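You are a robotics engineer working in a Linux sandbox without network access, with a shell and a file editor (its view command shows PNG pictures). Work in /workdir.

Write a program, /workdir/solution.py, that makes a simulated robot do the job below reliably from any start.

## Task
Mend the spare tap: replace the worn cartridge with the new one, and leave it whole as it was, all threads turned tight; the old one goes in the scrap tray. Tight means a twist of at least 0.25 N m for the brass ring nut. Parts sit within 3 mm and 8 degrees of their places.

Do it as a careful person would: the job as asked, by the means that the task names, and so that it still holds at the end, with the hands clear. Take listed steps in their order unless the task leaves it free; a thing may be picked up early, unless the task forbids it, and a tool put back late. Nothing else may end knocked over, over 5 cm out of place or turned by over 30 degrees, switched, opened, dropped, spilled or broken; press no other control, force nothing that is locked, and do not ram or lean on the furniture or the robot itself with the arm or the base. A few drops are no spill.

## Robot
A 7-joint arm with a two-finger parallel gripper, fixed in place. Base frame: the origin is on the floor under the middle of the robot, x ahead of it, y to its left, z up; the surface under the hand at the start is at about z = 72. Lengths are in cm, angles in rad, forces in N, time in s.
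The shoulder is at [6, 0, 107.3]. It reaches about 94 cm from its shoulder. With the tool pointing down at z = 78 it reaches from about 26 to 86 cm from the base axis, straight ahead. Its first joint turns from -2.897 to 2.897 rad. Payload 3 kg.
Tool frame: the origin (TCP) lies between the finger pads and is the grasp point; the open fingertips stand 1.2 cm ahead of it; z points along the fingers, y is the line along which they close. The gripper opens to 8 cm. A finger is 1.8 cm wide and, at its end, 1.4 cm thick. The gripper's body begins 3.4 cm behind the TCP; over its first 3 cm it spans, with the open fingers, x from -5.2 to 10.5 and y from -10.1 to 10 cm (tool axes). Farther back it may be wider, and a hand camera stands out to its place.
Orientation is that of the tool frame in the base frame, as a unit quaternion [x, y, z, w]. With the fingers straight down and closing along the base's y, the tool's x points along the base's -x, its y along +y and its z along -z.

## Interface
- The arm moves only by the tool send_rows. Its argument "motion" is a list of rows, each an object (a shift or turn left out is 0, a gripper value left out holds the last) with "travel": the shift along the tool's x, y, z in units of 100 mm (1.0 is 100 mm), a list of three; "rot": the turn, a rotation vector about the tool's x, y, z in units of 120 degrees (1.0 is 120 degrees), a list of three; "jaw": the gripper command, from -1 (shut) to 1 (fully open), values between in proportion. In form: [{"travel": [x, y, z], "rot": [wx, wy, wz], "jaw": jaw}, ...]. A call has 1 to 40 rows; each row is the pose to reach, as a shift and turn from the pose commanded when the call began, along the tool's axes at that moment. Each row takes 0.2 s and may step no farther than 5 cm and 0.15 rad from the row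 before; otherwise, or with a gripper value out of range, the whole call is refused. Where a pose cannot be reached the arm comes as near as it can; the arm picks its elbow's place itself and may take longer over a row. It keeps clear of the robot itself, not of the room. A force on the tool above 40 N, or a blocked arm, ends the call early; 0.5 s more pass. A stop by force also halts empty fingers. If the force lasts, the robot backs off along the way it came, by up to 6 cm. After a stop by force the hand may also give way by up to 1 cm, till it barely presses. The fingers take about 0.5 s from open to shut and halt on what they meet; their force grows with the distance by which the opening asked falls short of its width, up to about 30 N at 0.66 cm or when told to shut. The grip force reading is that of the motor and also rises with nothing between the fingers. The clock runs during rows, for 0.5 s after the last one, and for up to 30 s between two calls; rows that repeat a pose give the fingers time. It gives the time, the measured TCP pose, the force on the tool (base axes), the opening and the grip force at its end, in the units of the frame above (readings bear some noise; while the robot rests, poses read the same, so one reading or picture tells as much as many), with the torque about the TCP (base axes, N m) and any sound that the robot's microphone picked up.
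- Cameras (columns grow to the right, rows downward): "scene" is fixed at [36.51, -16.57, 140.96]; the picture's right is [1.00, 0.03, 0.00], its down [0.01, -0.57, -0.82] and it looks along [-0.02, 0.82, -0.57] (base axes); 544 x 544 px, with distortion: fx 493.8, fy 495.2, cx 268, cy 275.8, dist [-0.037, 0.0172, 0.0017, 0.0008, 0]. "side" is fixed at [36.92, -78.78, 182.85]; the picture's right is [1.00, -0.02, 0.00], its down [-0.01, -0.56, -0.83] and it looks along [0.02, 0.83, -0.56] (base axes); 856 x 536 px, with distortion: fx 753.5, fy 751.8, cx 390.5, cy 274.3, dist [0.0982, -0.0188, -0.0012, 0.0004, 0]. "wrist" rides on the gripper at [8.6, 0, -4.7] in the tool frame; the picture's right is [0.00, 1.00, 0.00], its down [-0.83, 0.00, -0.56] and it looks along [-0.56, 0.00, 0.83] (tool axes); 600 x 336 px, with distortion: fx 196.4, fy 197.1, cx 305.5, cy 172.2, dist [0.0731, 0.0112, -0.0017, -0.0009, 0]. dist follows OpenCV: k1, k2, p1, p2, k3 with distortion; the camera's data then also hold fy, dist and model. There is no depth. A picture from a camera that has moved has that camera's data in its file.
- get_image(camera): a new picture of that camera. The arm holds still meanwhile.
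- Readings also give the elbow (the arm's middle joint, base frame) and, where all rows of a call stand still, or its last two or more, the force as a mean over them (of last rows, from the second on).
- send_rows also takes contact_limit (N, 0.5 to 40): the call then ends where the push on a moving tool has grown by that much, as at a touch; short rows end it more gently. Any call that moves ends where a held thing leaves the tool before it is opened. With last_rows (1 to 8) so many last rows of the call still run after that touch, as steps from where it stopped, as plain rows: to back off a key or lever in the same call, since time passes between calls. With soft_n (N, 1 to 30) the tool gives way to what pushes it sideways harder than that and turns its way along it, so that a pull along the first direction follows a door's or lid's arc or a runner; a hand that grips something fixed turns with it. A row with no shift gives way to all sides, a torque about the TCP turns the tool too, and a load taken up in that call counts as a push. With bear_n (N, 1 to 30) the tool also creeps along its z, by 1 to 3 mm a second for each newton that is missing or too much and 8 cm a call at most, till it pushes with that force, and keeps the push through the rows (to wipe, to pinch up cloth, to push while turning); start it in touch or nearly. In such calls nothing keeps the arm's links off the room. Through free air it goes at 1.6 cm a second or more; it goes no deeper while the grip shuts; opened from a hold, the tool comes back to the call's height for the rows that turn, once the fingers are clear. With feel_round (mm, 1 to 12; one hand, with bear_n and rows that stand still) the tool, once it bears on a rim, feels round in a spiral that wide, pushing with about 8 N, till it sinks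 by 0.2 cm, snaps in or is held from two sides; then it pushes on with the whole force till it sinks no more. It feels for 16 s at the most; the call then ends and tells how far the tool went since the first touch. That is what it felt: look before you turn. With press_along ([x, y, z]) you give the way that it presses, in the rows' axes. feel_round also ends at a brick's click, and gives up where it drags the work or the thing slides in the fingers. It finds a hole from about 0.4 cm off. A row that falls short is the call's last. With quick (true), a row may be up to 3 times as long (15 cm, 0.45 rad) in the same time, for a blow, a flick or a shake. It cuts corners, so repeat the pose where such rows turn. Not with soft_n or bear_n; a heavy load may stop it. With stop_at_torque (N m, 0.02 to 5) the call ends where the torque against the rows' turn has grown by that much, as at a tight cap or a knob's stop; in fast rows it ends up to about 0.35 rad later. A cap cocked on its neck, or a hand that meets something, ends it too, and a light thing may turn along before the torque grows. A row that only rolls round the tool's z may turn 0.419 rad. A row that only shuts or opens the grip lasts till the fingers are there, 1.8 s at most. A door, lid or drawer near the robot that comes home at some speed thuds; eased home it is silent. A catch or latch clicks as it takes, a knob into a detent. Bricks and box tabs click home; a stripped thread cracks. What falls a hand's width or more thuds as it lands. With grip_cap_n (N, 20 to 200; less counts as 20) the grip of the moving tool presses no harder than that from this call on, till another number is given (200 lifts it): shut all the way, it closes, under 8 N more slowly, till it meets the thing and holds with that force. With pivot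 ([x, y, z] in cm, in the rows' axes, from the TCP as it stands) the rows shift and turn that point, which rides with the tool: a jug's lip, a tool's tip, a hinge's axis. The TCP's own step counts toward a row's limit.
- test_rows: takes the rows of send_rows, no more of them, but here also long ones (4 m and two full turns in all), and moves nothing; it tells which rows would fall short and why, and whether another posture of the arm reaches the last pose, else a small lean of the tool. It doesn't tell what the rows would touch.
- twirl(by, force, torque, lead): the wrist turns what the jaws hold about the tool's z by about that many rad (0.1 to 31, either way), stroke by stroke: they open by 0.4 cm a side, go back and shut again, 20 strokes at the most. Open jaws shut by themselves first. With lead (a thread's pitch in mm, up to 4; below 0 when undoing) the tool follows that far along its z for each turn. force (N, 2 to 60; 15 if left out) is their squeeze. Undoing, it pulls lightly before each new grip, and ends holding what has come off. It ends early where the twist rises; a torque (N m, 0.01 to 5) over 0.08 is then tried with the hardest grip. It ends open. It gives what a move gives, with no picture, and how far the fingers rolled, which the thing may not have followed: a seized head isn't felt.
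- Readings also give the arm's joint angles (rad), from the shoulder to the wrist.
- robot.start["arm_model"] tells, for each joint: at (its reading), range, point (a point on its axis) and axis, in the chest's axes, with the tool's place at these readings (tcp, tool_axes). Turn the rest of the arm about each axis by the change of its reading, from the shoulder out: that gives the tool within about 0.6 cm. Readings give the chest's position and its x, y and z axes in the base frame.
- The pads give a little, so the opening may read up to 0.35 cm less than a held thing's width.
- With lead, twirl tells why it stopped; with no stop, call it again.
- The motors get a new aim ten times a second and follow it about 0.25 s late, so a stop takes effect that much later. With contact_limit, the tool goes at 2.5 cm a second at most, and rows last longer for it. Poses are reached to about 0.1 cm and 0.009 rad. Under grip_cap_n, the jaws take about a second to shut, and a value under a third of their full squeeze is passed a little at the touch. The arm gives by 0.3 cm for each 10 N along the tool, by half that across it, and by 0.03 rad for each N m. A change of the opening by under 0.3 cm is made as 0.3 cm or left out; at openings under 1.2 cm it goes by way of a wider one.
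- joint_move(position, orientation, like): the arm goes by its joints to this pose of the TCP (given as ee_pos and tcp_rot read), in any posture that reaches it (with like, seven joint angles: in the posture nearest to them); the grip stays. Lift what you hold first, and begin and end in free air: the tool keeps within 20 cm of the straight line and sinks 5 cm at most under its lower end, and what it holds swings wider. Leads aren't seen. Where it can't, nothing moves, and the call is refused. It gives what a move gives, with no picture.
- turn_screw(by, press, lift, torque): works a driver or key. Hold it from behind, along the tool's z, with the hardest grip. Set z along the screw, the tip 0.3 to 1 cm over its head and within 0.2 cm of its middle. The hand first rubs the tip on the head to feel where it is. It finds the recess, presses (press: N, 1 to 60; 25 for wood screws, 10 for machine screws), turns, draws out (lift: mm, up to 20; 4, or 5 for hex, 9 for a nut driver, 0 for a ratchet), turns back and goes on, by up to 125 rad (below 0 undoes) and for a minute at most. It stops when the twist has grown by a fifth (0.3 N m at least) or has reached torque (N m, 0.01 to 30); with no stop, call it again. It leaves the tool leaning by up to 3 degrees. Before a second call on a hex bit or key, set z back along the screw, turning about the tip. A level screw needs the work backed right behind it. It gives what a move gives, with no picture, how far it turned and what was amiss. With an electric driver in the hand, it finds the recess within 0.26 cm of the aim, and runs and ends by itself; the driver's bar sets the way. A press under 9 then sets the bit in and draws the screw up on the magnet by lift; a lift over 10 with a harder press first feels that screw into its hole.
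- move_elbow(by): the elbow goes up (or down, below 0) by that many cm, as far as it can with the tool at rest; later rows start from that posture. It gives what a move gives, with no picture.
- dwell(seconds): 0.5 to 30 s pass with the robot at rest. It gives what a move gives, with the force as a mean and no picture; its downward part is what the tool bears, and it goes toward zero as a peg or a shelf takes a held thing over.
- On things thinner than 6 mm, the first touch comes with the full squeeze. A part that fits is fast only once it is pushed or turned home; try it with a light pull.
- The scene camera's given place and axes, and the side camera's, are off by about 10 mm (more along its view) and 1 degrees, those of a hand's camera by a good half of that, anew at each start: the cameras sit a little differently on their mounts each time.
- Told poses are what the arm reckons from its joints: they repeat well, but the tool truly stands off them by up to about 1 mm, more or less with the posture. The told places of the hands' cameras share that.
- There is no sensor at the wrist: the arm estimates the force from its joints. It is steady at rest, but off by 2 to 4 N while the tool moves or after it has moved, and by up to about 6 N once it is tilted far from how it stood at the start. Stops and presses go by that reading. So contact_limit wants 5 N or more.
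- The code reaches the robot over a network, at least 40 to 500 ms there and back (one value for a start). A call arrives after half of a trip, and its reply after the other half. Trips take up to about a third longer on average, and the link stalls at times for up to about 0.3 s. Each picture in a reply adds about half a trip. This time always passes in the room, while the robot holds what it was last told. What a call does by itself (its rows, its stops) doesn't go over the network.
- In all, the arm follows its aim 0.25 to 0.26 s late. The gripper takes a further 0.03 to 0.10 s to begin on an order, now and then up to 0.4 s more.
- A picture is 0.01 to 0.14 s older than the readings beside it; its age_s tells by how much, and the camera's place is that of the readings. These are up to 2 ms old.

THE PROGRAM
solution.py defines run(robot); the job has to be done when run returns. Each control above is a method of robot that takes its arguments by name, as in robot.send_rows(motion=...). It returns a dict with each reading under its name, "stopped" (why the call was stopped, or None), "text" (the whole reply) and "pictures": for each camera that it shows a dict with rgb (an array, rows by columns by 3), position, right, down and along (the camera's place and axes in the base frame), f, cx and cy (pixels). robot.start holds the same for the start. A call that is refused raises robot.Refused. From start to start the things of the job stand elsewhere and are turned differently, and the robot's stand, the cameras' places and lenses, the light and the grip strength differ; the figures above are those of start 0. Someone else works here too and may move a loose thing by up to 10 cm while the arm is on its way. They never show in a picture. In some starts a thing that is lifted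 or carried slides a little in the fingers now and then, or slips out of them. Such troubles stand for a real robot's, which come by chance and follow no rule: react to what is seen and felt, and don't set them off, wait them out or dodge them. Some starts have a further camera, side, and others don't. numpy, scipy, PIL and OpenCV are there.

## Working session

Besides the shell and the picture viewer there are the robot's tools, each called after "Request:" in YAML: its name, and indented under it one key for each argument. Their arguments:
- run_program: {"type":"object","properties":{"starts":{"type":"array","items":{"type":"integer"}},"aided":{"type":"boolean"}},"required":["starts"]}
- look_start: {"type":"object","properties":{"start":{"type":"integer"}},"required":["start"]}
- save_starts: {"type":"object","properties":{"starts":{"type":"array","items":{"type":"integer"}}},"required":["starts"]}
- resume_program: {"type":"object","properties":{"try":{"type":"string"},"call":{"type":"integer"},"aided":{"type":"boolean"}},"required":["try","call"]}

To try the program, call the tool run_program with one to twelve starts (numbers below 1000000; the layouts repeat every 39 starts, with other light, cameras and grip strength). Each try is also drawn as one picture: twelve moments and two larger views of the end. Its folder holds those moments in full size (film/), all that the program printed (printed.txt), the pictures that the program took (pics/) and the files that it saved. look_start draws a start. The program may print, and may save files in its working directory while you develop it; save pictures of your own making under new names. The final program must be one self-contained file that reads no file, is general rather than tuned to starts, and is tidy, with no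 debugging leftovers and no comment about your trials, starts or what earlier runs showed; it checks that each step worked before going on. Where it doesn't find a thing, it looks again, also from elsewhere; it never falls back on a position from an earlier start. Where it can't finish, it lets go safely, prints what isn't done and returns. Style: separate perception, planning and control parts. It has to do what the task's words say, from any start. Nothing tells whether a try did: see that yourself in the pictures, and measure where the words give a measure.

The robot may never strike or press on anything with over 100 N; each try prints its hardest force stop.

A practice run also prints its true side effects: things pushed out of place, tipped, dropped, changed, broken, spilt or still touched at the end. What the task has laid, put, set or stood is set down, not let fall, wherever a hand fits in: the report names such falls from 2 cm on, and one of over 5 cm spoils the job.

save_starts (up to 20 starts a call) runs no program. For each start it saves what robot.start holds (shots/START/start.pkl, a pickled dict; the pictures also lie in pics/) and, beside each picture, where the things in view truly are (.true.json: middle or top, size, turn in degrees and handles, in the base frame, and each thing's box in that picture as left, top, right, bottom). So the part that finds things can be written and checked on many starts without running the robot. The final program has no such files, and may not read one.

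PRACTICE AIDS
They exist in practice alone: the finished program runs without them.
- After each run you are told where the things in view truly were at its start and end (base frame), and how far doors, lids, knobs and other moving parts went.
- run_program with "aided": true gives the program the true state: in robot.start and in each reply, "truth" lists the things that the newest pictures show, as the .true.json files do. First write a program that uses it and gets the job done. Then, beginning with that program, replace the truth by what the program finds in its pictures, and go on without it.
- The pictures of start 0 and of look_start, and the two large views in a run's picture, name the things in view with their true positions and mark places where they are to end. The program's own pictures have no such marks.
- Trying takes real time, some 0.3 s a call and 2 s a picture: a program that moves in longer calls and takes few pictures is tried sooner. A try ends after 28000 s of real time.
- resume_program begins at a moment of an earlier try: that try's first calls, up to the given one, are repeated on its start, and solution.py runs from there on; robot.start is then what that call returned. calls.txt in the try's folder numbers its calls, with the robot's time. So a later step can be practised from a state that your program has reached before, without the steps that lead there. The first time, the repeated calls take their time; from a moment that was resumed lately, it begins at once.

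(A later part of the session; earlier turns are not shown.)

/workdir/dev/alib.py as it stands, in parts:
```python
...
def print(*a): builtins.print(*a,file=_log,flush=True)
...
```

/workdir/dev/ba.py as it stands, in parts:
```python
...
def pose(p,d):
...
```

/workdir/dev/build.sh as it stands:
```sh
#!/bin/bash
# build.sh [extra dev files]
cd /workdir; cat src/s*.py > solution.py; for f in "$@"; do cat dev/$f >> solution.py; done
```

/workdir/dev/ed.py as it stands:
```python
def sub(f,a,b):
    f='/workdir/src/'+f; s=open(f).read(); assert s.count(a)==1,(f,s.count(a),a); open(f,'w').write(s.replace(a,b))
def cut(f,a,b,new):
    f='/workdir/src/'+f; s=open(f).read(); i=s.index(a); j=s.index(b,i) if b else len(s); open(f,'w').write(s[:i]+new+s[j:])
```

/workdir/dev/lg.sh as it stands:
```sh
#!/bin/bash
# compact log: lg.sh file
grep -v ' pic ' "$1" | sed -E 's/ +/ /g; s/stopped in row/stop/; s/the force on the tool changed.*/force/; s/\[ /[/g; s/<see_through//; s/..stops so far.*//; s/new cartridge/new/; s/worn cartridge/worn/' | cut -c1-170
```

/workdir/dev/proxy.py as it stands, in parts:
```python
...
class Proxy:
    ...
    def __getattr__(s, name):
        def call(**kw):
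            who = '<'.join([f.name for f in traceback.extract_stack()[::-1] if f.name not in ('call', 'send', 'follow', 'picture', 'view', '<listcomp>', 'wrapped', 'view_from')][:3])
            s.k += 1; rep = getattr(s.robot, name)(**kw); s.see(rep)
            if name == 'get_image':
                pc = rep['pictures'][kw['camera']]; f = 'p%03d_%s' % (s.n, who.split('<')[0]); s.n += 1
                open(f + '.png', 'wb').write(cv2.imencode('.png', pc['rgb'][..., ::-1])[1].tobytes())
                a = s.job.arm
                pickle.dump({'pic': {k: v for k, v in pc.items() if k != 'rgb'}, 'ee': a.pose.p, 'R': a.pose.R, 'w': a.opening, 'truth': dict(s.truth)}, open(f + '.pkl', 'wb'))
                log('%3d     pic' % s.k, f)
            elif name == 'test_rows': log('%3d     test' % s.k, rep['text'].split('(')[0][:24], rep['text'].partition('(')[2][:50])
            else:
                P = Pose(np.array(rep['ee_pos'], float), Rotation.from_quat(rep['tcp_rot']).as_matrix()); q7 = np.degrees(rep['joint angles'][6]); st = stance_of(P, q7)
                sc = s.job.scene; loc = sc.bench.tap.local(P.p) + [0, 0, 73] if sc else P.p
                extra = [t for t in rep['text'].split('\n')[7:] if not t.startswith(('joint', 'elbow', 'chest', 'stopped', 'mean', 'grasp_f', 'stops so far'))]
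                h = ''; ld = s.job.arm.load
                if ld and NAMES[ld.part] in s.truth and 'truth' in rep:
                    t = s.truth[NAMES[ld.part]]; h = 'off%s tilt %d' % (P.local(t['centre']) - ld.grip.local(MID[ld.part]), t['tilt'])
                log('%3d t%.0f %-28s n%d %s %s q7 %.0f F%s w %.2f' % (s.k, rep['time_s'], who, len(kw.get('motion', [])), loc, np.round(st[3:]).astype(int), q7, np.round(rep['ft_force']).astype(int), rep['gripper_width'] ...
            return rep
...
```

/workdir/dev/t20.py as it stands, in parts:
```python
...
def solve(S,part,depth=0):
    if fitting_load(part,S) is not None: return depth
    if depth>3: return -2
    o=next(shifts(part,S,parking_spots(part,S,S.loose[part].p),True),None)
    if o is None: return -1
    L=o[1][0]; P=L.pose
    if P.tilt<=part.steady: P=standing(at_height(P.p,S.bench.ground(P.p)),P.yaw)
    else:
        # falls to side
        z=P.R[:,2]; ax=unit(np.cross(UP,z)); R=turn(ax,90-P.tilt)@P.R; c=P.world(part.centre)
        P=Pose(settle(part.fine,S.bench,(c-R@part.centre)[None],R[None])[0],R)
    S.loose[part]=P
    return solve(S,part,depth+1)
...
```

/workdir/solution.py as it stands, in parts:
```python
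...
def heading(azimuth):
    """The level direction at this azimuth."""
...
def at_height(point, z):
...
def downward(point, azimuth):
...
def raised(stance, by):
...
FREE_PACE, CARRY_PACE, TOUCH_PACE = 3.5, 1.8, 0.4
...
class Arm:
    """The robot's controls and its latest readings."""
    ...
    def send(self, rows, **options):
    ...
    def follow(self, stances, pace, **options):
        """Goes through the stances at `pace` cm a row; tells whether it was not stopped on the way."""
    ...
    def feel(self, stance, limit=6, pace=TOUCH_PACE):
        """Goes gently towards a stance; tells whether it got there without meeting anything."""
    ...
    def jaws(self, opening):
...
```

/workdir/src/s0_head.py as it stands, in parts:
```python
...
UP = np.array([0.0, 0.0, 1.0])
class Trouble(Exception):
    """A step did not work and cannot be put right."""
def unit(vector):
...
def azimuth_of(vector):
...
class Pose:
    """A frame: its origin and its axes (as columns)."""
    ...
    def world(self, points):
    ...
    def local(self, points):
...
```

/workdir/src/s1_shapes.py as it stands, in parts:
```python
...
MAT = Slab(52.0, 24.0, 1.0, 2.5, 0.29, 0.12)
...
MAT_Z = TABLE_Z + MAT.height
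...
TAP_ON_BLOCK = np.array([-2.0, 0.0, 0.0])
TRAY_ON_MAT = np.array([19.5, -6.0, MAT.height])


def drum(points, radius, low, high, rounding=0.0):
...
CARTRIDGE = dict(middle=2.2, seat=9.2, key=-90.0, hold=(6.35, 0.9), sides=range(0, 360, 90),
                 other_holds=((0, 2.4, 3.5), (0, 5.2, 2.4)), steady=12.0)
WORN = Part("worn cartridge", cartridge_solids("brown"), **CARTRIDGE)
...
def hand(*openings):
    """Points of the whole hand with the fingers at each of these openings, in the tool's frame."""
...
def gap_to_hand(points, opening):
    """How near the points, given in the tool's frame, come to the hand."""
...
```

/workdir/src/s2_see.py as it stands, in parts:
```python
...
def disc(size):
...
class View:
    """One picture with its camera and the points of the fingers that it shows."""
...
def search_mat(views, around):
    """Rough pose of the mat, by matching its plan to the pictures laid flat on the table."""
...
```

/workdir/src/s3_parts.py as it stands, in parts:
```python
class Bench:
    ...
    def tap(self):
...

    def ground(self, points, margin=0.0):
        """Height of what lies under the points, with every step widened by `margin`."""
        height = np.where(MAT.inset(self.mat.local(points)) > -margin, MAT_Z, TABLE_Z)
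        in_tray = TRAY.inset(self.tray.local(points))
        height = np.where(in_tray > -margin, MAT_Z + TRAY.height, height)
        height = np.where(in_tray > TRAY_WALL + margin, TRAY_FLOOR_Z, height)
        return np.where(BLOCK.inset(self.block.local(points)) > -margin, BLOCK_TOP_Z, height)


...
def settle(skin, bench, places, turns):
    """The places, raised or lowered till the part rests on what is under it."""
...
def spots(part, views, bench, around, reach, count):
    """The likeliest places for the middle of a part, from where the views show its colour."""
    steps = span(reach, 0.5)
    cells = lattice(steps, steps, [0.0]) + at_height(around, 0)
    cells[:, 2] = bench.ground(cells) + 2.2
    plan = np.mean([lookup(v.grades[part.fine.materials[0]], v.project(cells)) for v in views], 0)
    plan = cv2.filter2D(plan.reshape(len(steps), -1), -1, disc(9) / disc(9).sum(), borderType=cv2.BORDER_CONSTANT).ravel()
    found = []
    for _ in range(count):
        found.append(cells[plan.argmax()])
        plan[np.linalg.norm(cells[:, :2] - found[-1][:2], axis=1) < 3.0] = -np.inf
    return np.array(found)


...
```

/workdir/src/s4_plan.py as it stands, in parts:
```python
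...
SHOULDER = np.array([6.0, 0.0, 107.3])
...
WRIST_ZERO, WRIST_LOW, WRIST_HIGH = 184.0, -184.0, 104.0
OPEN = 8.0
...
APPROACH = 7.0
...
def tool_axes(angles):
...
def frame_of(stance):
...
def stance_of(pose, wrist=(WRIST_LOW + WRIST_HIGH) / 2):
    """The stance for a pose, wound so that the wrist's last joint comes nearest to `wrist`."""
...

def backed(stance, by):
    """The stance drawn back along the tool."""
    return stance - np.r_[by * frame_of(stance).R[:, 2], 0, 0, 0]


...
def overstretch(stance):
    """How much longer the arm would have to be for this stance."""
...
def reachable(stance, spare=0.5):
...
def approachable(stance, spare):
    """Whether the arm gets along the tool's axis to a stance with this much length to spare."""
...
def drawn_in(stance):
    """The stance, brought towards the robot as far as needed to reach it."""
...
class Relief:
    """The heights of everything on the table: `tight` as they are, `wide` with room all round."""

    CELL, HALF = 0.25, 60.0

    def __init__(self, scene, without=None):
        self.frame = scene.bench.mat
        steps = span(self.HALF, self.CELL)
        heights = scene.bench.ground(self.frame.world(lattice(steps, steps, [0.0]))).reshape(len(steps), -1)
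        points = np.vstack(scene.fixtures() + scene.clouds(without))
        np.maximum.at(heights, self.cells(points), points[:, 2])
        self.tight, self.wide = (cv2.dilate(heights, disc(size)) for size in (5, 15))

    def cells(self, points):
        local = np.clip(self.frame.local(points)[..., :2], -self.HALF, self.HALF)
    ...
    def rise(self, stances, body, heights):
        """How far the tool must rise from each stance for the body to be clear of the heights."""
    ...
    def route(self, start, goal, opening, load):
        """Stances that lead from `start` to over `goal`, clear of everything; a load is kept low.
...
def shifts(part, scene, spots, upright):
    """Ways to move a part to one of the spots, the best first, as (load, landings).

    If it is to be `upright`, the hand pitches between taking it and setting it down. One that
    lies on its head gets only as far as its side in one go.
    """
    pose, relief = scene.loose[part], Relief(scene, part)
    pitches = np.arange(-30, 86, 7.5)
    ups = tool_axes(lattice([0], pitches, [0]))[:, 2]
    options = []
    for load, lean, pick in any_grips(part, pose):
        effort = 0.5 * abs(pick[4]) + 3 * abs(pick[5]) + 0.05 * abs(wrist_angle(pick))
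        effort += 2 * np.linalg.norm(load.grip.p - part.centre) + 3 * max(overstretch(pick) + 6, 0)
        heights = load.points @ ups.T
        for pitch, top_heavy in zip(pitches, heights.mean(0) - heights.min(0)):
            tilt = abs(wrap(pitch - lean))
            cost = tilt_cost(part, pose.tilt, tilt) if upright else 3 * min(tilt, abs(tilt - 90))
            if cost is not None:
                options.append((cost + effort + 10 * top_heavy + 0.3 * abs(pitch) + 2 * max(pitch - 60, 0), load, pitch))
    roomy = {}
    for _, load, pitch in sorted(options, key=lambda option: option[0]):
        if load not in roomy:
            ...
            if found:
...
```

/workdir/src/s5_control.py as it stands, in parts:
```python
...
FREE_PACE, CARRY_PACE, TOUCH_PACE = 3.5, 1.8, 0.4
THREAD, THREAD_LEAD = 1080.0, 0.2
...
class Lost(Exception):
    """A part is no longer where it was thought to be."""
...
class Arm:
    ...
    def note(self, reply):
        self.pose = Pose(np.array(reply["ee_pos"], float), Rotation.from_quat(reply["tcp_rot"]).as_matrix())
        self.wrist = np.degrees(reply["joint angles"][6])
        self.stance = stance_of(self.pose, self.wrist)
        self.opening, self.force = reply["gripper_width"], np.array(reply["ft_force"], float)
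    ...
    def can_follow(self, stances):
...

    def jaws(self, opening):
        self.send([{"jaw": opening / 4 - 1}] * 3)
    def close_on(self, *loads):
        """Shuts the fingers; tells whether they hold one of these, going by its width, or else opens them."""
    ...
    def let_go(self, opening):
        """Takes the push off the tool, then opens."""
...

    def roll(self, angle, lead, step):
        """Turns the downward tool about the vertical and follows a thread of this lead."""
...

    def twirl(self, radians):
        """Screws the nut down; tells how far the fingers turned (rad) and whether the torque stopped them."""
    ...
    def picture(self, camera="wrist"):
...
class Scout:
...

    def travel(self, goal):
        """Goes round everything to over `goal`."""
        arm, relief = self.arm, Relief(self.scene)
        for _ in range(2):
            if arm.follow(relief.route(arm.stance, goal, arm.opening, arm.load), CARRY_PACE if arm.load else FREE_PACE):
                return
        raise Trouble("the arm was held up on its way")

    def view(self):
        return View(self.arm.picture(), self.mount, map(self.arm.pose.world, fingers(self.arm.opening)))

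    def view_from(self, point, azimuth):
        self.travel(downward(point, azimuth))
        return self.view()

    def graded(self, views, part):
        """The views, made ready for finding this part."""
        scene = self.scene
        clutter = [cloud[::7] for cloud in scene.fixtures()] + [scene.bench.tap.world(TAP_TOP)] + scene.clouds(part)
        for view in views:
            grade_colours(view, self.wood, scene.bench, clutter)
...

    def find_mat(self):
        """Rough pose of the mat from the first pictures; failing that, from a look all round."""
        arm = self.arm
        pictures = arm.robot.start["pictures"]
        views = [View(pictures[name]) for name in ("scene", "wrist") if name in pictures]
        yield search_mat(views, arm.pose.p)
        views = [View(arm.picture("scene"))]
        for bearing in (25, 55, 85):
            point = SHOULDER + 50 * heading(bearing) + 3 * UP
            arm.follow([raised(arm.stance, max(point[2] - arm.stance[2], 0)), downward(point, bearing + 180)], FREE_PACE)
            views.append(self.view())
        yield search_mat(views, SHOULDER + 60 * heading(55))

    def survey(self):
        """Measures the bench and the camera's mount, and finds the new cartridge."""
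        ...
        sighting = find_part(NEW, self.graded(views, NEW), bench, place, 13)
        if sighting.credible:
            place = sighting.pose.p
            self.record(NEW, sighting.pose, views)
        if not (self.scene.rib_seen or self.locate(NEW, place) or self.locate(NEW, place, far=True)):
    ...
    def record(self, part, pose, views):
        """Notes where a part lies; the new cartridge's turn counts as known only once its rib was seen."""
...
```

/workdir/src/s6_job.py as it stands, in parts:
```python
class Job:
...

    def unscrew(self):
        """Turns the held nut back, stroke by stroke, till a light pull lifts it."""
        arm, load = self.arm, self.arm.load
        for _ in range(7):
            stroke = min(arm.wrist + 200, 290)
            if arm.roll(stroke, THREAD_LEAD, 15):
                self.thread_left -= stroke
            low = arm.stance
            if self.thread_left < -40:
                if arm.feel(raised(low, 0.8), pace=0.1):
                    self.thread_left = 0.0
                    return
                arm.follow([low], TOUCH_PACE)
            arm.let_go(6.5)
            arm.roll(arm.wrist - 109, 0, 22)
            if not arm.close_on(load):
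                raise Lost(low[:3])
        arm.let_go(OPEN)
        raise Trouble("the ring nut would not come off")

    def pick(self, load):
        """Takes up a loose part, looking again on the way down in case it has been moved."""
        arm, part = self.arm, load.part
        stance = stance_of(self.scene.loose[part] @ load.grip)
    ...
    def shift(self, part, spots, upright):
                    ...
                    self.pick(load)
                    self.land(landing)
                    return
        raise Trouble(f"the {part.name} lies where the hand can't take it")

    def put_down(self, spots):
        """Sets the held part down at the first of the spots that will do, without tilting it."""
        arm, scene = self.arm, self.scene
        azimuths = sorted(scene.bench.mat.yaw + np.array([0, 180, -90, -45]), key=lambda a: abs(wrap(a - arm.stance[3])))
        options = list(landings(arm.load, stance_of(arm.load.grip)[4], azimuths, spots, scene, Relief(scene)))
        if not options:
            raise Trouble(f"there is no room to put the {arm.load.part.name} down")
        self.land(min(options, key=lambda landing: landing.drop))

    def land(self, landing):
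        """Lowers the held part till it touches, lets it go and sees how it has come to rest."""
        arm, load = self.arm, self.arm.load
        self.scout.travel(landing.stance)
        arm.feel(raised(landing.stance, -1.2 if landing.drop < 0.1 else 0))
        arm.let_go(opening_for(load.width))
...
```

```bash
cd /workdir; dev/lg.sh runs/029_start57/log.txt | tail -18 | cut -c1-150; cat src/s[0-5]*.py > solution.py; cat >> solution.py <<'E'
np.set_printoptions(precision=2, suppress=True)
def truth(rep):
    t = rep['truth']; return {th['name']: th for th in (t['things'] if isinstance(t, dict) else t) if 'centre' in th}
def run(robot):
    arm = Arm(robot); T = truth(robot.get_image(camera='scene')); T.update(truth(robot.get_image(camera='wrist')))
    def show(name):
        T.update(truth(robot.get_image(camera='scene'))); T.update(truth(robot.get_image(camera='wrist'))); print(name, T[name]['centre'], T[name]['yaw'], T[name]['tilt'], 'tcp', arm.pose.p, arm.force)
    name = 'chrome lever'; show(name)
    for d, az, opening in ((heading(-135), 225, 2.0), (heading(135), 225, 0.0), (heading(-135), 225, 0.0)):
        t = T[name]; hub = np.array(t['centre']) - 3.6 * heading(t['yaw']); top = t['foot_top_z'][0] + 3.5
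        st = downward(at_height(hub, top + 1.2), az); st[4] = -12
        arm.follow([raised(arm.stance, 3), raised(st, 18), raised(st, 2)], FREE_PACE); arm.jaws(opening)
        print(arm.feel(raised(st, -1.0))); show(name)
        goal = arm.stance + np.r_[5 * d, 0, 0, 0]
        arm.send([{}] * 3, bear_n=7)
        print(arm.follow([goal], 0.5, bear_n=7)); show(name)
        arm.follow([raised(arm.stance, 5)], 1.5); show(name)
E
```

```text
 18 t49 travel<land<put_down n3 [0. -10.99 88.24] [315 0 0] q7 -76 F[1 3 0] w 0.00 off[-0.01 -1.28 13.43] tilt 0 
 ## set_aside LOST [47.06 52.74 88.24]
 19 t51 withdraw<recover n5 [0.01 -10.98 95.19] [315 0 0] q7 -77 F[-1 1 -2] w 0.00 
 20 t53 jaws<withdraw<recover n3 [0.01 -10.98 95.19] [315 0 0] q7 -77 F[-1 1 -2] w 8.00 
 21 t57 travel<look_round<locate n13 [-0.04 -10.98 95.52] [392 0 0] q7 -150 F[0 2 0] w 8.00 
 23 t62 travel<look_round<locate n19 [0. -10.96 95.54] [272 0 0] q7 -37 F[1 2 0] w 8.00 
 25 t68 travel<look_round<locate n19 [0.06 -10.99 95.49] [152 0 0] q7 77 F[0 2 0] w 8.00 
 ## look_round support 24.4 area 27.0 tilt 0 8.0s
 ## locate lever at [0.04 -9.57 0.01] yaw -45 tilt 0 | err [0.17 0.06 -0.04] yaw 0 tilt 0 rib True 8.0s
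 27 t80 jaws<let_go<stand_clear n3 [0.06 -11. 95.49] [152 0 0] q7 77 F[0 2 0] w 8.00 
 28 t82 withdraw<stand_clear<run n5 [0.01 -11.05 102.45] [152 0 0] q7 78 F[1 1 0] w 8.00 
 29 t86 travel<stand_clear<run n13 [-0.02 -14.05 105.02] [225 0 0] q7 8 F[0 2 1] w 8.00 
{'name': 'chrome lever', 'centre': [50.8, 50.8, 75.2], 'size': [12.5, 4.4, 4.3], 'yaw': -45.0, 'tilt': 0, 'foot_top_z': [73.0, 77.3]}
{'name': 'chrome dome', 'centre': [54.8, 60.5, 85.5], 'size': [5.5, 5.5, 2.6], 'yaw': -45.0, 'tilt': 0, 'foot_top_z': [84.2, 86.8]}
{'name': 'brass ring nut', 'centre': [54.8, 60.5, 85.2], 'size': [4.9, 4.9, 1.9], 'yaw': -45.0, 'tilt': 0, 'foot_top_z': [84.3, 86.2]}
{'name': 'worn', 'centre': [54.7, 60.4, 85.7], 'size': [3.5, 3.7, 6.9], 'yaw': -45.0, 'tilt': 0, 'foot_top_z': [82.2, 89.1]}
{'name': 'new', 'centre': [41.4, 68.1, 76.5], 'size': [3.5, 3.7, 6.9], 'yaw': -5.0, 'tilt': 0, 'foot_top_z': [73.0, 79.9]}
{'name': 'spare tap', 'centre': [58.5, 56.8, 79.3], 'size': [23.5, 12.0, 12.6], 'yaw': -45.0, 'tilt': 0, 'foot_top_z': [73.0, 85.6]}
```

Request:
resume_program:
  try: "029_start57"
  call: 27
  aided: true

```text
start 57: the program ran to its end; ended at 135 s after 40 calls; force stops 1, the hardest at 40 N; side effects: none; picture: runs/032_start57/film.png
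truly, at the start (base frame, cm): new cartridge middle [41.4, 68.1, 76.5], turned -5.0 degrees; chrome dome middle [54.8, 60.5, 85.5], turned -45.0 degrees; chrome lever middle [57.7, 57.6, 89.0], turned -45.0 degrees; scrap tray top [65.8, 41.0, 73.4], turned -45.0 degrees; spare tap middle [58.5, 56.7, 79.3], turned -45.0 degrees
truly, at the end (base frame, cm): new cartridge middle [41.4, 68.1, 76.5], turned -5.0 degrees; chrome dome middle [54.8, 60.5, 85.5], turned -45.0 degrees; chrome lever middle [51.0, 50.9, 75.2], turned -51.0 degrees; worn cartridge middle [54.7, 60.4, 85.7], turned -45.0 degrees; scrap tray top [65.8, 41.0, 73.4], turned -45.0 degrees; spare tap middle [58.5, 56.8, 79.3], turned -45.0 degrees; green work board middle [56.2, 59.0, 72.5], turned -45.0 degrees; scrap tray middle [65.8, 41.0, 74.1], turned -45.0 degrees; tap leaflet middle [74.3, 80.8, 85.3], turned -49.0 degrees
chrome lever [50.8, 50.8, 75.2] -45.0 0 tcp [47.09 52.7  95.49] [ 0.3  1.8 -0.5]
False
chrome lever [50.8, 50.8, 75.2] -45.0 0 tcp [48.27 53.4  77.7 ] [-0.5  1.6  1.2]
False
chrome lever [50.8, 50.8, 75.2] -45.0 0 tcp [45.03 50.14 75.57] [0.1 3.  1.6]
chrome lever [50.8, 50.8, 75.2] -45.0 0 tcp [45.05 50.12 80.55] [-0.6  2.3 -0.3]
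False
chrome lever [50.8, 50.8, 75.1] -45.0 0 tcp [48.26 53.36 77.7 ] [1.6 0.5 0.5]
False
chrome lever [50.7, 51.0, 75.2] -45.0 0 tcp [47.72 54.09 77.69] [0.7 1.9 1. ]
chrome lever [50.7, 51.0, 75.2] -45.0 0 tcp [47.71 54.06 82.65] [1.5 4.  0.9]
False
chrome lever [50.7, 51.0, 75.2] -45.0 0 tcp [48.23 53.61 77.68] [0.6 1.8 0.7]
False
chrome lever [51.0, 50.9, 75.2] -51.0 0 tcp [45.   50.43 75.01] [ 0.   1.  -0.2]
chrome lever [51.0, 50.9, 75.2] -51.0 0 tcp [45.05 50.43 79.95] [0.7 1.2 0.2]
```

```bash
cd /workdir/dev; cp -r ../src ../src_bak_029; cat > e1.py <<'E'
from ed import *
# stem hold
sub('s1_shapes.py','other_holds=((0, 2.4, 3.5), (0, 5.2, 2.4)), steady=12.0)','other_holds=((0, 2.4, 3.5), (0, 5.2, 2.4), (0, 6.3, 1.05)), steady=12.0)')
sub('s4_plan.py','effort += 2 * np.linalg.norm(load.grip.p - part.centre) + 3','effort += np.sum((load.grip.p - part.centre) ** 2) + 3')
# work area
sub('s2_see.py','''    def ground(self, points''','''    def within(self, points, margin=0.0):
        """Whether points lie over the stretch of table in front of the leaflet, by this margin."""
        return (np.abs(self.mat.local(points)[..., :2] - WORK_MIDDLE) < WORK_HALF - margin).all(-1)

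    def ground(self, points''')
sub('s1_shapes.py','''TRAY_ON_MAT = np.array([19.5, -6.0, MAT.height])
''','''TRAY_ON_MAT = np.array([19.5, -6.0, MAT.height])
WORK_MIDDLE, WORK_HALF = np.array([0.0, -10.0]), np.array([44.0, 24.0])
''')
sub('s3_parts.py','''    plan = cv2.filter2D(plan.reshape(len(steps), -1), -1, disc(9) / disc(9).sum(), borderType=cv2.BORDER_CONSTANT).ravel()
''','''    plan = np.where(bench.within(cells), plan, -1.0).reshape(len(steps), -1)
    plan = cv2.filter2D(plan, -1, disc(9) / disc(9).sum(), borderType=cv2.BORDER_CONSTANT).ravel()
''')
sub('s5_control.py','''            if sighting.credible:
                self.record(part, sighting.pose, views)
                return True''','''            if sighting.credible and self.scene.bench.within(sighting.pose.p):
                self.record(part, sighting.pose, views)
                return True''')
# posture
sub('s5_control.py','''        self.wrist = np.degrees(reply["joint angles"][6])
''','''        self.elbow_swing, self.wrist = np.degrees(reply["joint angles"])[[2, 6]]
''')
sub('s5_control.py','''    def jaws(self, opening):''','''    def straighten(self):
        """Brings the elbow back over the line from the shoulder to the tool, which stays where it is."""
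        posture = np.radians([azimuth_of(self.pose.p - SHOULDER), 0, 0, 115, 0, 65, self.wrist])
        self.note(self.robot.joint_move(position=self.pose.p.tolist(), like=posture.tolist(),
                                        orientation=Rotation.from_matrix(self.pose.R).as_quat().tolist()))

    def jaws(self, opening):''')
cut('s5_control.py','    def travel(self, goal):','    def view(self):','''    def travel(self, goal):
        """Goes round everything to over `goal`; an elbow that has swung aside is first put right, high up."""
        arm = self.arm
        if abs(arm.elbow_swing) > 70 and not arm.load:
            self.cross(overhead(azimuth_of(arm.pose.p - SHOULDER)))
            arm.straighten()
        self.cross(goal)

    def cross(self, goal):
        """Follows a route to over `goal`; held up on the way, it tries again from higher up."""
        arm, relief = self.arm, Relief(self.scene)
        pace = CARRY_PACE if arm.load else FREE_PACE
        for _ in range(3):
            if arm.follow(relief.route(arm.stance, goal, arm.opening, arm.load), pace):
                return
            goal = raised(goal, 3)
            arm.follow([drawn_in(raised(arm.stance, 3))], CARRY_PACE)
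        raise Trouble("the arm was held up on its way")

''')
sub('s5_control.py','''            point = SHOULDER + 50 * heading(bearing) + 3 * UP
            arm.follow([raised(arm.stance, max(point[2] - arm.stance[2], 0)), downward(point, bearing + 180)], FREE_PACE)
''','''            stance = overhead(bearing)
            arm.follow([raised(arm.stance, max(stance[2] - arm.stance[2], 0)), stance], FREE_PACE)
''')
sub('s4_plan.py','''def backed(stance, by):''','''def overhead(bearing):
    """A stance high over the table, at this bearing from the shoulder."""
    return downward(SHOULDER + 55 * heading(bearing) + 3 * UP, bearing + WRIST_ZERO)


def backed(stance, by):''')
# nudge
sub('s4_plan.py','''    """The heights of everything on the table: `tight` as they are, `wide` with room all round."""
''','''    """The heights of everything on the table: `tight` as they are, `wide` with room all round.

    `gaps` tells how far it is from each place to the nearest thing that stands there.
    """
''')
sub('s4_plan.py','''for size in (5, 15))
''','''for size in (5, 15))
        self.gaps = self.CELL * cv2.distanceTransform((heights < MAT_Z + 0.5).astype(np.uint8), cv2.DIST_L2, 5)
''')
open('/workdir/src/s4_plan.py','a').write('''

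def pushes(points, bench, relief):
    """Level shifts that take these points into the open and within reach, the best first."""
    def gap(push):
        return relief.gaps[relief.cells(points + push)].min()

    def worth(push):
        strain = overstretch(downward(points.mean(0) + push + 2 * UP, 0))
        return min(gap(push), 6) - 0.6 * max(strain + 6, 0) - 0.1 * np.linalg.norm(push)

    def free(push):
        steps = np.outer(np.linspace(0.1, 1, 10), push)
        return (bench.within(points + push, 5).all() and min(map(gap, steps)) >= min(gap(0) - 0.3, 0.5)
                and bench.ground(points + push).mean() < bench.ground(points).mean() + 0.05)

    options = (length * heading(azimuth) for length in (3, 6, 9) for azimuth in range(0, 360, 15))
    return sorted(filter(free, options), key=worth, reverse=True)


def nudges(part, scene):
    """Ways to push a part that can't be gripped with the shut fingers, as the first and last stance."""
    pose, relief, body = scene.loose[part], Relief(scene, part), hand(0)
    points = pose.world(part.coarse.points)
    middle, backs = points.mean(0), np.linspace(0, APPROACH, 5)
    for push in pushes(points, scene.bench, relief):
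        way = unit(push)
        in_line = points[np.abs((points - middle) @ np.cross(UP, way)) < 1.5]
        behind = at_height(middle - (((middle - in_line) @ way).max() + 2.2) * way, points[:, 2].min() + 1.5)
        for pitch, azimuth in product((0, 20, -20, 40), azimuth_of(way) + np.array([0, 180, 90, -90, 45, -45, 135, -135])):
            first = stance_of(Pose(behind, tool_axes([azimuth, pitch, 0])))
            along = first + np.outer(np.linspace(0, 1, 8), np.r_[push, 0, 0, 0])
            lift = relief.rise([*along, *(backed(first, by) for by in backs)], body, relief.tight).max() + 0.2
            first, last = raised(first, lift), raised(along[-1], lift)
            if (first[2] < in_line[:, 2].max() + 0.4 and lift < 1.4 and approachable(first, 0.7) and reachable(last)
                    and min(gap_to_hand(frame_of(first).local(points) + by * UP, 0) for by in backs) > 0.3):
                yield first, last
                break
''')
sub('s6_job.py','''                    self.land(landing)
                    return
        raise Trouble(f"the {part.name} lies where the hand can't take it")
''','''                    self.land(landing)
                    return
        self.nudge(part)

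    def nudge(self, part):
        """Pushes a part that is hemmed in towards open ground; it must be looked for afterwards."""
        arm, scene = self.arm, self.scene
        for first, last in nudges(part, scene):
            above = backed(first, APPROACH)
            if arm.can_follow([*Relief(scene).route(arm.stance, above, OPEN, None), first, last]):
                self.scout.travel(above)
                arm.jaws(0)
                arm.follow([above], CARRY_PACE)
                if arm.feel(first, limit=8, pace=0.6):
                    arm.feel(last, limit=10)
                raise Lost(scene.loose[part].world(part.centre) + (last - first)[:3])
        raise Trouble(f"the {part.name} lies where the hand can't take it")
''')
# nut
cut('s6_job.py','    def unscrew(self):','    def pick(self','''    def unscrew(self):
        """Turns the held nut back, stroke by stroke, till a light pull lifts it.

        Once it is off its seat it must run freely; where it binds the stroke ends, lest the tap turn along.
        """
        arm, load = self.arm, self.arm.load
        for _ in range(10):
            low = arm.stance
            if self.thread_left < -40:
                if arm.feel(raised(low, 0.8), pace=0.1):
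                    return
                arm.follow([low], TOUCH_PACE)
            if arm.wrist < 0:
                arm.let_go(6.5)
                arm.roll(arm.wrist - 109, 0, 22)
                if not arm.close_on(load):
                    raise Lost(low[:3])
            guard = {"stop_at_torque": 0.3} if self.thread_left < THREAD - 90 else {}
            self.thread_left -= arm.roll(min(arm.wrist + 200, 290), THREAD_LEAD, 15, **guard)
        arm.let_go(OPEN)
        raise Trouble("the ring nut would not come off")

''')
cut('s5_control.py','    def roll(self','    def twirl','''    def roll(self, angle, lead, step, **options):
        """Turns the downward tool about the vertical, following a thread of this lead; tells how far it turned."""
        before = self.stance[3]
        angles = np.linspace(0, angle, int(np.ceil(abs(angle) / step)) + 1)[1:]
        self.send([{"travel": [0, 0, -lead * each / 3600], "rot": [0, 0, -each / 120]} for each in angles], **options)
        return self.stance[3] - before

''')
E
python3 e1.py; cat > t21.py <<'E'
import re
src=open('t20.py').read()
src=src.replace("    if o is None: return -1\n","""    if o is None:
        t0=time.time(); n=next(nudges(part,S),None)
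        if n is None: return -1
        P=S.loose[part]; d=(n[1]-n[0])[:3]; p=P.p+d*(1-0.9/np.linalg.norm(d))
        print('   nudge',part.name,S.bench.tap.local(P.world(part.centre))[:2],'by',d@S.bench.tap.R,n[0][3:],'%.1fs'%(time.time()-t0))
        S.loose[part]=Pose(settle(part.fine,S.bench,p[None],P.R[None])[0],P.R)
        return solve(S,part,depth+1)
""").replace('depth>3','depth>5')
exec(src)
E
export OMP_NUM_THREADS=1; (timeout 550 python3 t21.py fall 1 > /tmp/f1.txt 2>&1 &); timeout 550 python3 t21.py mover 1 > /tmp/m1.txt 2>&1; sleep 45; cut -c1-190 /tmp/f1.txt /tmp/m1.txt
```

```text
-2 lever t162 tap [58.3, 56.9] uv [-14. -21.] r 59 axis az 34 now [-23.4 -20.9] 90 grips 266 roomy 2 pitch -52..-45 az [180] spots 12
Traceback (most recent call last):
  File "/workdir/dev/t21.py", line 11, in <module>
    exec(src)
    ~~~~^^^^^
  File "<string>", line 48, in <module>
  File "<string>", line 11, in solve
NameError: name 'nudges' is not defined
Traceback (most recent call last):
  File "/workdir/dev/t21.py", line 11, in <module>
    exec(src)
    ~~~~^^^^^
  File "<string>", line 48, in <module>
  File "<string>", line 11, in solve
NameError: name 'nudges' is not definedTraceback (most recent call last):
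  File "/workdir/dev/e1.py", line 6, in <module>
    sub('s2_see.py','''    def ground(self, points''','''    def within(self, points, margin=0.0):
    ~~~^^^^^^^^^^^^^^^^^^^^^^^^^^^^^^^^^^^^^^^^^^^^^^^^^^^^^^^^^^^^^^^^^^^^^^^^^^^^^^^^^^^^^^^^^^^
            """Whether points lie over the stretch of table in front of the leaflet, by this margin."""
            ^^^^^^^^^^^^^^^^^^^^^^^^^^^^^^^^^^^^^^^^^^^^^^^^^^^^^^^^^^^^^^^^^^^^^^^^^^^^^^^^^^^^^^^^^^^
            return (np.abs(self.mat.local(points)[..., :2] - WORK_MIDDLE) < WORK_HALF - margin).all(-1)
            ^^^^^^^^^^^^^^^^^^^^^^^^^^^^^^^^^^^^^^^^^^^^^^^^^^^^^^^^^^^^^^^^^^^^^^^^^^^^^^^^^^^^^^^^^^^
    
    
        def ground(self, points''')
        ^^^^^^^^^^^^^^^^^^^^^^^^^^^
  File "/workdir/dev/ed.py", line 2, in sub
    f='/workdir/src/'+f; s=open(f).read(); assert s.count(a)==1,(f,s.count(a),a); open(f,'w').write(s.replace(a,b))
                                                  ^^^^^^^^^^^^^
AssertionError: ('/workdir/src/s2_see.py', 0, '    def ground(self, points')
```

```bash
cd /workdir/dev; cp ../src_bak_029/*.py ../src/; grep -n 'def ground\|def spots\|^class Scene\|^class Relief\|^TRAY_ON_MAT' ../src/*.py; sed -i "s/sub('s2_see.py','''    def ground/sub('s3_parts.py','''    def ground/" e1.py; python3 e1.py && { export OMP_NUM_THREADS=1; (timeout 550 python3 t21.py fall 1 > /tmp/f1.txt 2>&1 &); timeout 550 python3 t21.py mover 1 > /tmp/m1.txt 2>&1; sleep 45; cut -c1-190 /tmp/f1.txt /tmp/m1.txt; }
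```

```text
../src/s1_shapes.py:50:TRAY_ON_MAT = np.array([19.5, -6.0, MAT.height])
../src/s3_parts.py:12:    def ground(self, points, margin=0.0):
../src/s3_parts.py:133:def spots(part, views, bench, around, reach, count):
../src/s4_plan.py:3:class Scene:
../src/s4_plan.py:110:class Relief:
-1 new cartridge  tap [40.7, 67.5] uv [-8.5  3.3] r 82 axis az 45 now [-8.5  3.3] 0 grips 243 roomy 0 spots 3
   nudge lever [  5.9 -11.7] by [-4.2 -4.2  0. ] [225.   0.   0.] 0.2s
-1 new cartridge  tap [51.3, 64] uv [-10.4   3. ] r 84 axis az 45 now [-10.4   3. ] 0 grips 191 roomy 0 spots 4
-1 new cartridge  tap [40.7, 67.5] uv [-28.1   0.8] r 89 axis az 45 now [-28.1   0.8] 0 grips 0 roomy 0 spots 3
mover {-1: 3, 0: 41, 1: 15, 2: 1}
```

```bash
cd /workdir; sleep 60; cut -c1-190 /tmp/f1.txt; pgrep -fa t21; for f in runs/02[4-9]*/log.txt; do dev/lg.sh $f | grep -B1 -A12 'confirm LOST' | grep -E 'find_again|## locate' | sed "s|^|$(echo $f | cut -d/ -f2) |" | cut -c1-140; done | head -30
```

```text
-2 lever t162 tap [58.3, 56.9] uv [-14. -21.] r 59 axis az 34 now [-23.4 -20.9] 90 grips 266 roomy 2 pitch -52..-45 az [180] spots 12
   nudge new cartridge [ 10.7 -21.3] by [2.6 1.5 0. ] [345.   0.   0.] 1.9s
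   nudge new cartridge [ 12.5 -20.3] by [-0.8 -2.9  0. ] [165.   0.   0.] 1.1s
   nudge new cartridge [  6.3 -13.9] by [3. 0. 0.] [315.   0.   0.] 0.1s
   nudge new cartridge [  8.4 -13.9] by [ 7.8 -4.5  0. ] [195.   0.  -0.] 0.1s
   nudge new cartridge [-10.   -1.5] by [-0.  3.  0.] [315.   0.   0.] 2.4s
   nudge new cartridge [-10.    0.6] by [-0.  3.  0.] [180.   0.   0.] 2.3s
   nudge new cartridge [-10.    2.7] by [-0.  3.  0.] [180. -20.   0.] 2.3s
-1 new cartridge t90 tap [40.7, 67.5] uv [-10.   -1.5] r 80 axis az -97 now [-9.8  7. ] 90 grips 136 roomy 0 spots 3
-2 lever t162 tap [47.7, 67.5] uv [-19.9 -11.6] r 75 axis az 78 now [-23.4 -20.9] 90 grips 237 roomy 2 pitch -52..-45 az [180] spots 11
-1 new cartridge t90 tap [51.3, 64] uv [-19.    4.5] r 87 axis az 46 now [-20.6   2.9] 90 grips 0 roomy 0 spots 4
   nudge new cartridge [  8.9 -10. ] by [3. 0. 0.] [225.   0.   0.] 0.9s
-1 new cartridge t90 tap [47.7, 67.5] uv [  8.9 -10. ] r 67 axis az 154 now [ 12.9 -11. ] 90 grips 134 roomy 0 spots 3
-1 lever t23 tap [51.3, 64] uv [-13.7   3.4] r 85 axis az 31 now [-14.4   3. ] 23 grips 130 roomy 0 spots 12
   nudge new cartridge [ -4.8 -14.7] by [9. 0. 0.] [315.   0.   0.] 0.3s
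   nudge new cartridge [  3.3 -14.7] by [3. 0. 0.] [315.   0.   0.] 0.2s
   nudge new cartridge [  5.4 -14.7] by [9. 0. 0.] [315.   0.   0.] 0.2s
   nudge new cartridge [ 13.5 -14.7] by [ 6.4 -6.4  0. ] [270.   0.  -0.] 0.1s
-2 lever t162 tap [51.3, 56.9] uv [ -9.9 -10.6] r 64 axis az 110 now [-23.4 -20.9] 90 grips 270 roomy 2 pitch -52..-45 az [180] spots 12
fall {-2: 3, -1: 4, 0: 10, 1: 20, 2: 19, 3: 3, 5: 1}
026_start11  ## find_again support 12.3 area 14.4 moved [-0.87 0.75 0.01]
026_start11  ## locate ring nut at [-23.29 -19.54 -0.99] yaw 0 tilt 0 | err [-0.04 0.01 -0.04] yaw 0 tilt 0 rib True 3.0s
028_start46  ## find_again support 11.0 area 13.2 moved [-3.09 3.9 0. ]
028_start46  ## locate ring nut at [-26.88 -18.91 -0.99] yaw 0 tilt 0 | err [0.01 0.05 -0.04] yaw 0 tilt 0 rib True 5.2s
029_start52  ## find_again support 1.3 area 14.3 moved [-5.76 2.57 0. ]
029_start52  ## locate lever at [-8.77 -16.37 -0.99] yaw -61 tilt 0 | err [-0.01 -0.12 -0.04] yaw 1 tilt 0 rib True 12.8s
029_start52  ## find_again support 18.2 area 23.4 moved [0.69 -0.89 0.01]
029_start52  ## locate lever at [-9.37 -19.7 -0.99] yaw -93 tilt 0 | err [-0.12 -0.22 -0.04] yaw 1 tilt 0 rib True 7.3s
029_start59  ## find_again support 5.8 area 8.0 moved [-1.96 -0.88 0. ]
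029_start59  ## locate lever at [2.39 -29.82 1.25] yaw -54 tilt 92 | err [0.05 0.13 0.06] yaw 1 tilt 90 rib True 7.5s
```

```bash
cd /workdir; python3 - <<'E'
s=open('dev/proxy.py').read()
s=s.replace("q7 %.0f F%s w %.2f' % (","q3 %.0f q7 %.0f F%s w %.2f' % (").replace("np.round(st[3:]).astype(int), q7,","np.round(st[3:]).astype(int), np.degrees(rep['joint angles'][2]), q7,")
open('dev/proxy.py','w').write(s)
E
dev/build.sh proxy.py; python3 -c "import ast;ast.parse(open('solution.py').read())"
```

```text
(no output)
```

Request:
resume_program:
  try: "029_start57"
  call: 27
  aided: true

```text
start 57: the program crashed; ended at 80 s after 0 calls; force stops 0; side effects: none; picture: runs/033_start57/film.png
truly, at the start (base frame, cm): new cartridge middle [41.4, 68.1, 76.5], turned -5.0 degrees; chrome dome middle [54.8, 60.5, 85.5], turned -45.0 degrees; chrome lever middle [57.7, 57.6, 89.0], turned -45.0 degrees; scrap tray top [65.8, 41.0, 73.4], turned -45.0 degrees; spare tap middle [58.5, 56.7, 79.3], turned -45.0 degrees
truly, at the end (base frame, cm): new cartridge middle [41.4, 68.1, 76.5], turned -5.0 degrees; chrome dome middle [54.8, 60.5, 85.5], turned -45.0 degrees; chrome lever middle [50.8, 50.8, 75.2], turned -45.0 degrees; worn cartridge middle [54.7, 60.4, 85.7], turned -45.0 degrees; scrap tray top [65.8, 41.0, 73.4], turned -45.0 degrees; spare tap middle [58.5, 56.8, 79.3], turned -45.0 degrees; green work board middle [56.2, 59.0, 72.5], turned -45.0 degrees; scrap tray middle [65.8, 41.0, 74.1], turned -45.0 degrees; tap leaflet middle [74.3, 80.8, 85.3], turned -49.0 degrees
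Traceback (most recent call last):
  File "solution.py", line 1645, in run
    try: _run(PX)
         ~~~~^^^^
  File "solution.py", line 1564, in run
    job.scout.survey()
    ~~~~~~~~~~~~~~~~^^
  File "solution.py", line 1615, in wrapped
    try: out = inner(self, *a, **k)
               ~~~~~^^^^^^^^^^^^^^^
  File "solution.py", line 1195, in survey
    for mat in self.find_mat():
               ~~~~~~~~~~~~~^^
  File "solution.py", line 1185, in find_mat
    yield search_mat(views, arm.pose.p)
          ~~~~~~~~~~^^^^^^^^^^^^^^^^^^^
  File "solution.py", line 370, in search_mat
    plan = sum(lookup(np.dstack([v.green, v.red]), v.project(floor)) for v in views) / len(views)
           ~~~~~~~~~~~~~~~~~~~~~~~~~~~~~~~~~~~~~~~~~~~~~~~~~~~~~~~~~~~~~~~~~~~~~~~~~~^~~~~~~~~~~~
ZeroDivisionError: division by zero
```

```bash
cd /workdir/dev; cat > e2.py <<'E'
from ed import *
cut('s5_control.py','    def find_mat(self):','    def survey(self):','''    def find_mat(self):
        """Rough poses of the mat: from where the hand is, and then from a look all round."""
        arm = self.arm
        views = [View(arm.picture("scene")), self.view()]
        yield search_mat(views, arm.pose.p)
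        for bearing in (25, 55, 85):
            stance = overhead(bearing)
            arm.follow([raised(arm.stance, max(stance[2] - arm.stance[2], 0)), stance], FREE_PACE)
            views.append(self.view())
        yield search_mat(views, overhead(55)[:3])

''')
E
python3 e2.py; cd ..; dev/build.sh proxy.py
```

```text
(no output)
```

Request:
resume_program:
  try: "029_start57"
  call: 27
  aided: true

```text
start 57: the program ran to its end; ended at 368 s after 92 calls; force stops 0; side effects: none; picture: runs/034_start57/film.png
truly, at the start (base frame, cm): new cartridge middle [41.4, 68.1, 76.5], turned -5.0 degrees; chrome dome middle [54.8, 60.5, 85.5], turned -45.0 degrees; chrome lever middle [57.7, 57.6, 89.0], turned -45.0 degrees; scrap tray top [65.8, 41.0, 73.4], turned -45.0 degrees; spare tap middle [58.5, 56.7, 79.3], turned -45.0 degrees
truly, at the end (base frame, cm): new cartridge middle [41.4, 68.1, 76.5], turned -5.0 degrees; chrome dome middle [54.8, 60.5, 85.5], turned -45.0 degrees; chrome lever middle [50.7, 52.2, 75.2], turned -33.0 degrees; worn cartridge middle [54.7, 60.4, 85.7], turned -45.0 degrees; scrap tray top [65.8, 41.0, 73.4], turned -45.0 degrees; spare tap middle [58.5, 56.8, 79.3], turned -45.0 degrees; green work board middle [56.2, 59.0, 72.5], turned -45.0 degrees; scrap tray middle [65.8, 41.0, 74.1], turned -45.0 degrees
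Stopped: the lever lies where the hand can't take it. Not done: take off the lever; take off the dome; take off the ring nut; put the worn cartridge in the scrap tray; fit the new cartridge; fit the ring nut; fit the dome; fit the lever
```

```bash
cd /workdir; dev/lg.sh runs/034_start57/log.txt | grep -v 'travel<look_round\|measure_bench' | head -70 | cut -c1-150
```

```text
 ## survey tap [54.82 60.53 73. ] yaw -44.9 | err [0.04 0.02] 0.1 mount [-0.41 0.07 0.4 -0. -0. 0. ] bare 13; new at [-15.02 -3.97 0.01] yaw -96 tilt 
 13 t114 cross<travel<measure_tap n15 [0.05 -0.04 96.03] [225 0 1] q3 -0 q7 6 F[-2 2 0] w 8.00 
 ## measure_tap tap [54.82 60.52 73. ] yaw -45.0 | err [0.03 0.01] 0.0 0.2s
 15 t119 cross<travel<take_off n15 [-0.09 0.02 93.21] [315 0 0] q3 12 q7 -80 F[0 1 0] w 8.00 
 16 t122 feel<take_off<set_aside n7 [0. -0.02 88.6 ] [315 0 0] q3 12 q7 -80 F[1 3 0] w 8.00 
 17 t124 jaws<close_on<take_off n3 [-0.01 -0.05 88.61] [315 0 0] q3 12 q7 -80 F[0 1 0] w 0.84 
 18 t126 jaws<close_on<take_off n3 [-0. -0.03 88.56] [315 0 0] q3 12 q7 -80 F[1 3 1] w 8.00 
 ## set_aside LOST [54.82 60.52 88.6 ]
 19 t127 withdraw<recover n5 [0. -0.04 95.62] [315 0 0] q3 12 q7 -80 F[2 1 0] w 8.00 
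 ## look_round support 14.7 area 25.4 tilt 0 7.2s
 ## look_round support 24.6 area 27.0 tilt 0 5.9s
 ## locate lever at [0.02 -9.59 0.01] yaw -45 tilt 0 | err [0.12 0.05 -0.04] yaw 0 tilt 0 rib True 13.2s
 32 test every row is in reach 
 33 t177 cross<travel<nudge n25 [11.84 -12.21 81.38] [255 0 0] q3 2 q7 -32 F[0 3 0] w 8.00 
 34 t179 jaws<nudge<shift n3 [11.84 -12.21 81.39] [255 0 0] q3 2 q7 -32 F[0 3 0] w 0.00 
 35 t181 nudge<shift<set_aside n2 [11.89 -12.07 81.4 ] [255 0 0] q3 2 q7 -32 F[1 2 0] w 0.00 
 36 t184 feel<nudge<shift n13 [11.94 -12.16 74.43] [255 0 0] q3 1 q7 -33 F[1 2 0] w 0.00 
 37 t187 feel<nudge<shift n9 [8.98 -11.34 74.43] [255 0 0] q3 1 q7 -30 F[1 2 1] w 0.00 
 ## set_aside LOST [46.56 56.31 75.01]
 38 t189 withdraw<recover n5 [8.93 -11.37 81.39] [255 0 0] q3 1 q7 -30 F[1 3 -1] w 0.00 
 39 t191 jaws<withdraw<recover n3 [8.95 -11.35 81.36] [255 0 0] q3 1 q7 -30 F[1 3 0] w 8.00 
 ## look_round support 24.4 area 26.9 tilt 0 6.9s
 ## locate lever at [-0.78 -9.57 0.01] yaw -43 tilt 0 | err [0.06 0.02 -0.04] yaw -0 tilt 0 rib True 6.9s
 46 test every row is in reach 
 47 t225 cross<travel<nudge n25 [10.72 -11.96 81.38] [255 0 0] q3 3 q7 -30 F[1 3 0] w 8.00 
 48 t227 jaws<nudge<shift n3 [10.71 -11.97 81.4 ] [255 0 0] q3 3 q7 -30 F[1 3 1] w 0.00 
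 49 t228 nudge<shift<set_aside n2 [10.71 -11.97 81.4 ] [255 0 0] q3 3 q7 -30 F[1 3 1] w 0.00 
 50 t232 feel<nudge<shift n13 [10.87 -11.98 74.43] [255 0 0] q3 3 q7 -30 F[0 1 1] w 0.00 
 51 t235 feel<nudge<shift n9 [7.86 -11.14 74.38] [255 0 0] q3 3 q7 -27 F[0 2 1] w 0.00 
 ## set_aside LOST [46.01 56.89 75.01]
 52 t237 withdraw<recover n5 [7.91 -11.15 81.35] [255 0 0] q3 2 q7 -28 F[0 3 -1] w 0.00 
 53 t239 jaws<withdraw<recover n3 [7.89 -11.14 81.34] [255 0 0] q3 2 q7 -28 F[0 3 -1] w 8.00 
 ## look_round support 24.3 area 26.9 tilt 0 7.3s
 ## locate lever at [-0.97 -9.62 0.01] yaw -38 tilt 0 | err [0.05 0.02 -0.04] yaw 0 tilt 0 rib True 7.3s
 60 test every row is in reach 
 61 t273 cross<travel<nudge n26 [9.83 -11.56 81.38] [255 0 0] q3 4 q7 -29 F[0 2 0] w 8.00 
 62 t275 jaws<nudge<shift n3 [9.84 -11.57 81.4 ] [255 0 0] q3 4 q7 -29 F[0 2 0] w 0.00 
 63 t276 nudge<shift<set_aside n2 [9.84 -11.57 81.4 ] [255 0 0] q3 4 q7 -29 F[0 2 0] w 0.00 
 64 t280 feel<nudge<shift n13 [9.9 -11.56 74.43] [255 0 0] q3 3 q7 -29 F[-1 1 1] w 0.00 
 65 t283 feel<nudge<shift n9 [7.02 -10.85 74.42] [255 0 0] q3 3 q7 -26 F[1 1 0] w 0.00 
 ## set_aside LOST [45.84 56.99 75.01]
 66 t285 withdraw<recover n5 [6.95 -10.85 81.37] [255 0 0] q3 4 q7 -26 F[0 2 0] w 0.00 
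 67 t287 jaws<withdraw<recover n3 [6.95 -10.85 81.35] [255 0 0] q3 4 q7 -26 F[0 2 0] w 8.00 
 ## look_round support 24.2 area 26.8 tilt 0 9.0s
 ## locate lever at [-0.95 -9.63 0.01] yaw -33 tilt 0 | err [0.13 0.05 -0.04] yaw -0 tilt 0 rib True 9.0s
 74 test every row is in reach 
 75 t320 cross<travel<nudge n13 [11.26 -13.67 80.08] [405 40 0] q3 -25 q7 -142 F[2 4 -1] w 8.00 
 76 t321 jaws<nudge<shift n3 [11.27 -13.69 80.06] [405 40 0] q3 -25 q7 -142 F[2 3 -1] w 0.00 
 77 t323 nudge<shift<set_aside n2 [11.33 -13.64 80.06] [405 40 0] q3 -25 q7 -142 F[1 3 -1] w 0.00 
 78 t327 feel<nudge<shift n13 [11.27 -9.14 74.71] [405 40 0] q3 -22 q7 -140 F[0 2 0] w 0.00 
 79 t329 feel<nudge<shift n9 [8.31 -9.14 74.66] [406 40 0] q3 -23 q7 -140 F[0 3 -1] w 0.00 
 ## set_aside LOST [45.22 56.49 75.01]
 80 t331 withdraw<recover n5 [8.28 -13.68 80.01] [406 40 0] q3 -27 q7 -141 F[0 2 0] w 0.00 
 81 t333 jaws<withdraw<recover n3 [8.27 -13.66 80.06] [405 40 0] q3 -27 q7 -141 F[0 3 0] w 8.00 
 ## look_round support 24.0 area 26.8 tilt 0 7.1s
 ## locate lever at [-0.94 -9.65 0.01] yaw -33 tilt 0 | err [0.06 -0.02 -0.04] yaw 0 tilt 0 rib True 7.1s
 88 test would fall short: row 16 row 16: joint 7 at its end (1 is at the shoulder);
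 89 test would fall short: row 16 row 16: joint 7 at its end (1 is at the shoulder);
 90 t363 jaws<let_go<stand_clear n3 [-3.94 -9.66 95.44] [155 0 0] q3 -11 q7 76 F[0 2 1] w 8.00 
 91 t365 withdraw<stand_clear<run n5 [-3.93 -9.61 102.47] [155 0 0] q3 -11 q7 77 F[0 1 0] w 8.00 
 92 t368 cross<travel<stand_clear n12 [-0.01 -13.97 104.99] [225 0 0] q3 -6 q7 6 F[1 2 0] w 8.00 
{'name': 'chrome lever', 'centre': [50.7, 52.2, 75.2], 'size': [12.5, 4.4, 4.3], 'yaw': -33.0, 'tilt': 0, 'foot_top_z': [73.0, 77.3]}
{'name': 'chrome dome', 'centre': [54.8, 60.5, 85.5], 'size': [5.5, 5.5, 2.6], 'yaw': -45.0, 'tilt': 0, 'foot_top_z': [84.2, 86.8]}
{'name': 'brass ring nut', 'centre': [54.8, 60.5, 85.2], 'size': [4.9, 4.9, 1.9], 'yaw': -45.0, 'tilt': 0, 'foot_top_z': [84.3, 86.2]}
{'name': 'worn', 'centre': [54.7, 60.4, 85.7], 'size': [3.5, 3.7, 6.9], 'yaw': -45.0, 'tilt': 0, 'foot_top_z': [82.2, 89.1]}
{'name': 'new', 'centre': [41.4, 68.1, 76.5], 'size': [3.5, 3.7, 6.9], 'yaw': -5.0, 'tilt': 0, 'foot_top_z': [73.0, 79.9]}
{'name': 'spare tap', 'centre': [58.5, 56.8, 79.3], 'size': [23.5, 12.0, 12.6], 'yaw': -45.0, 'tilt': 0, 'foot_top_z': [73.0, 85.6]}
```

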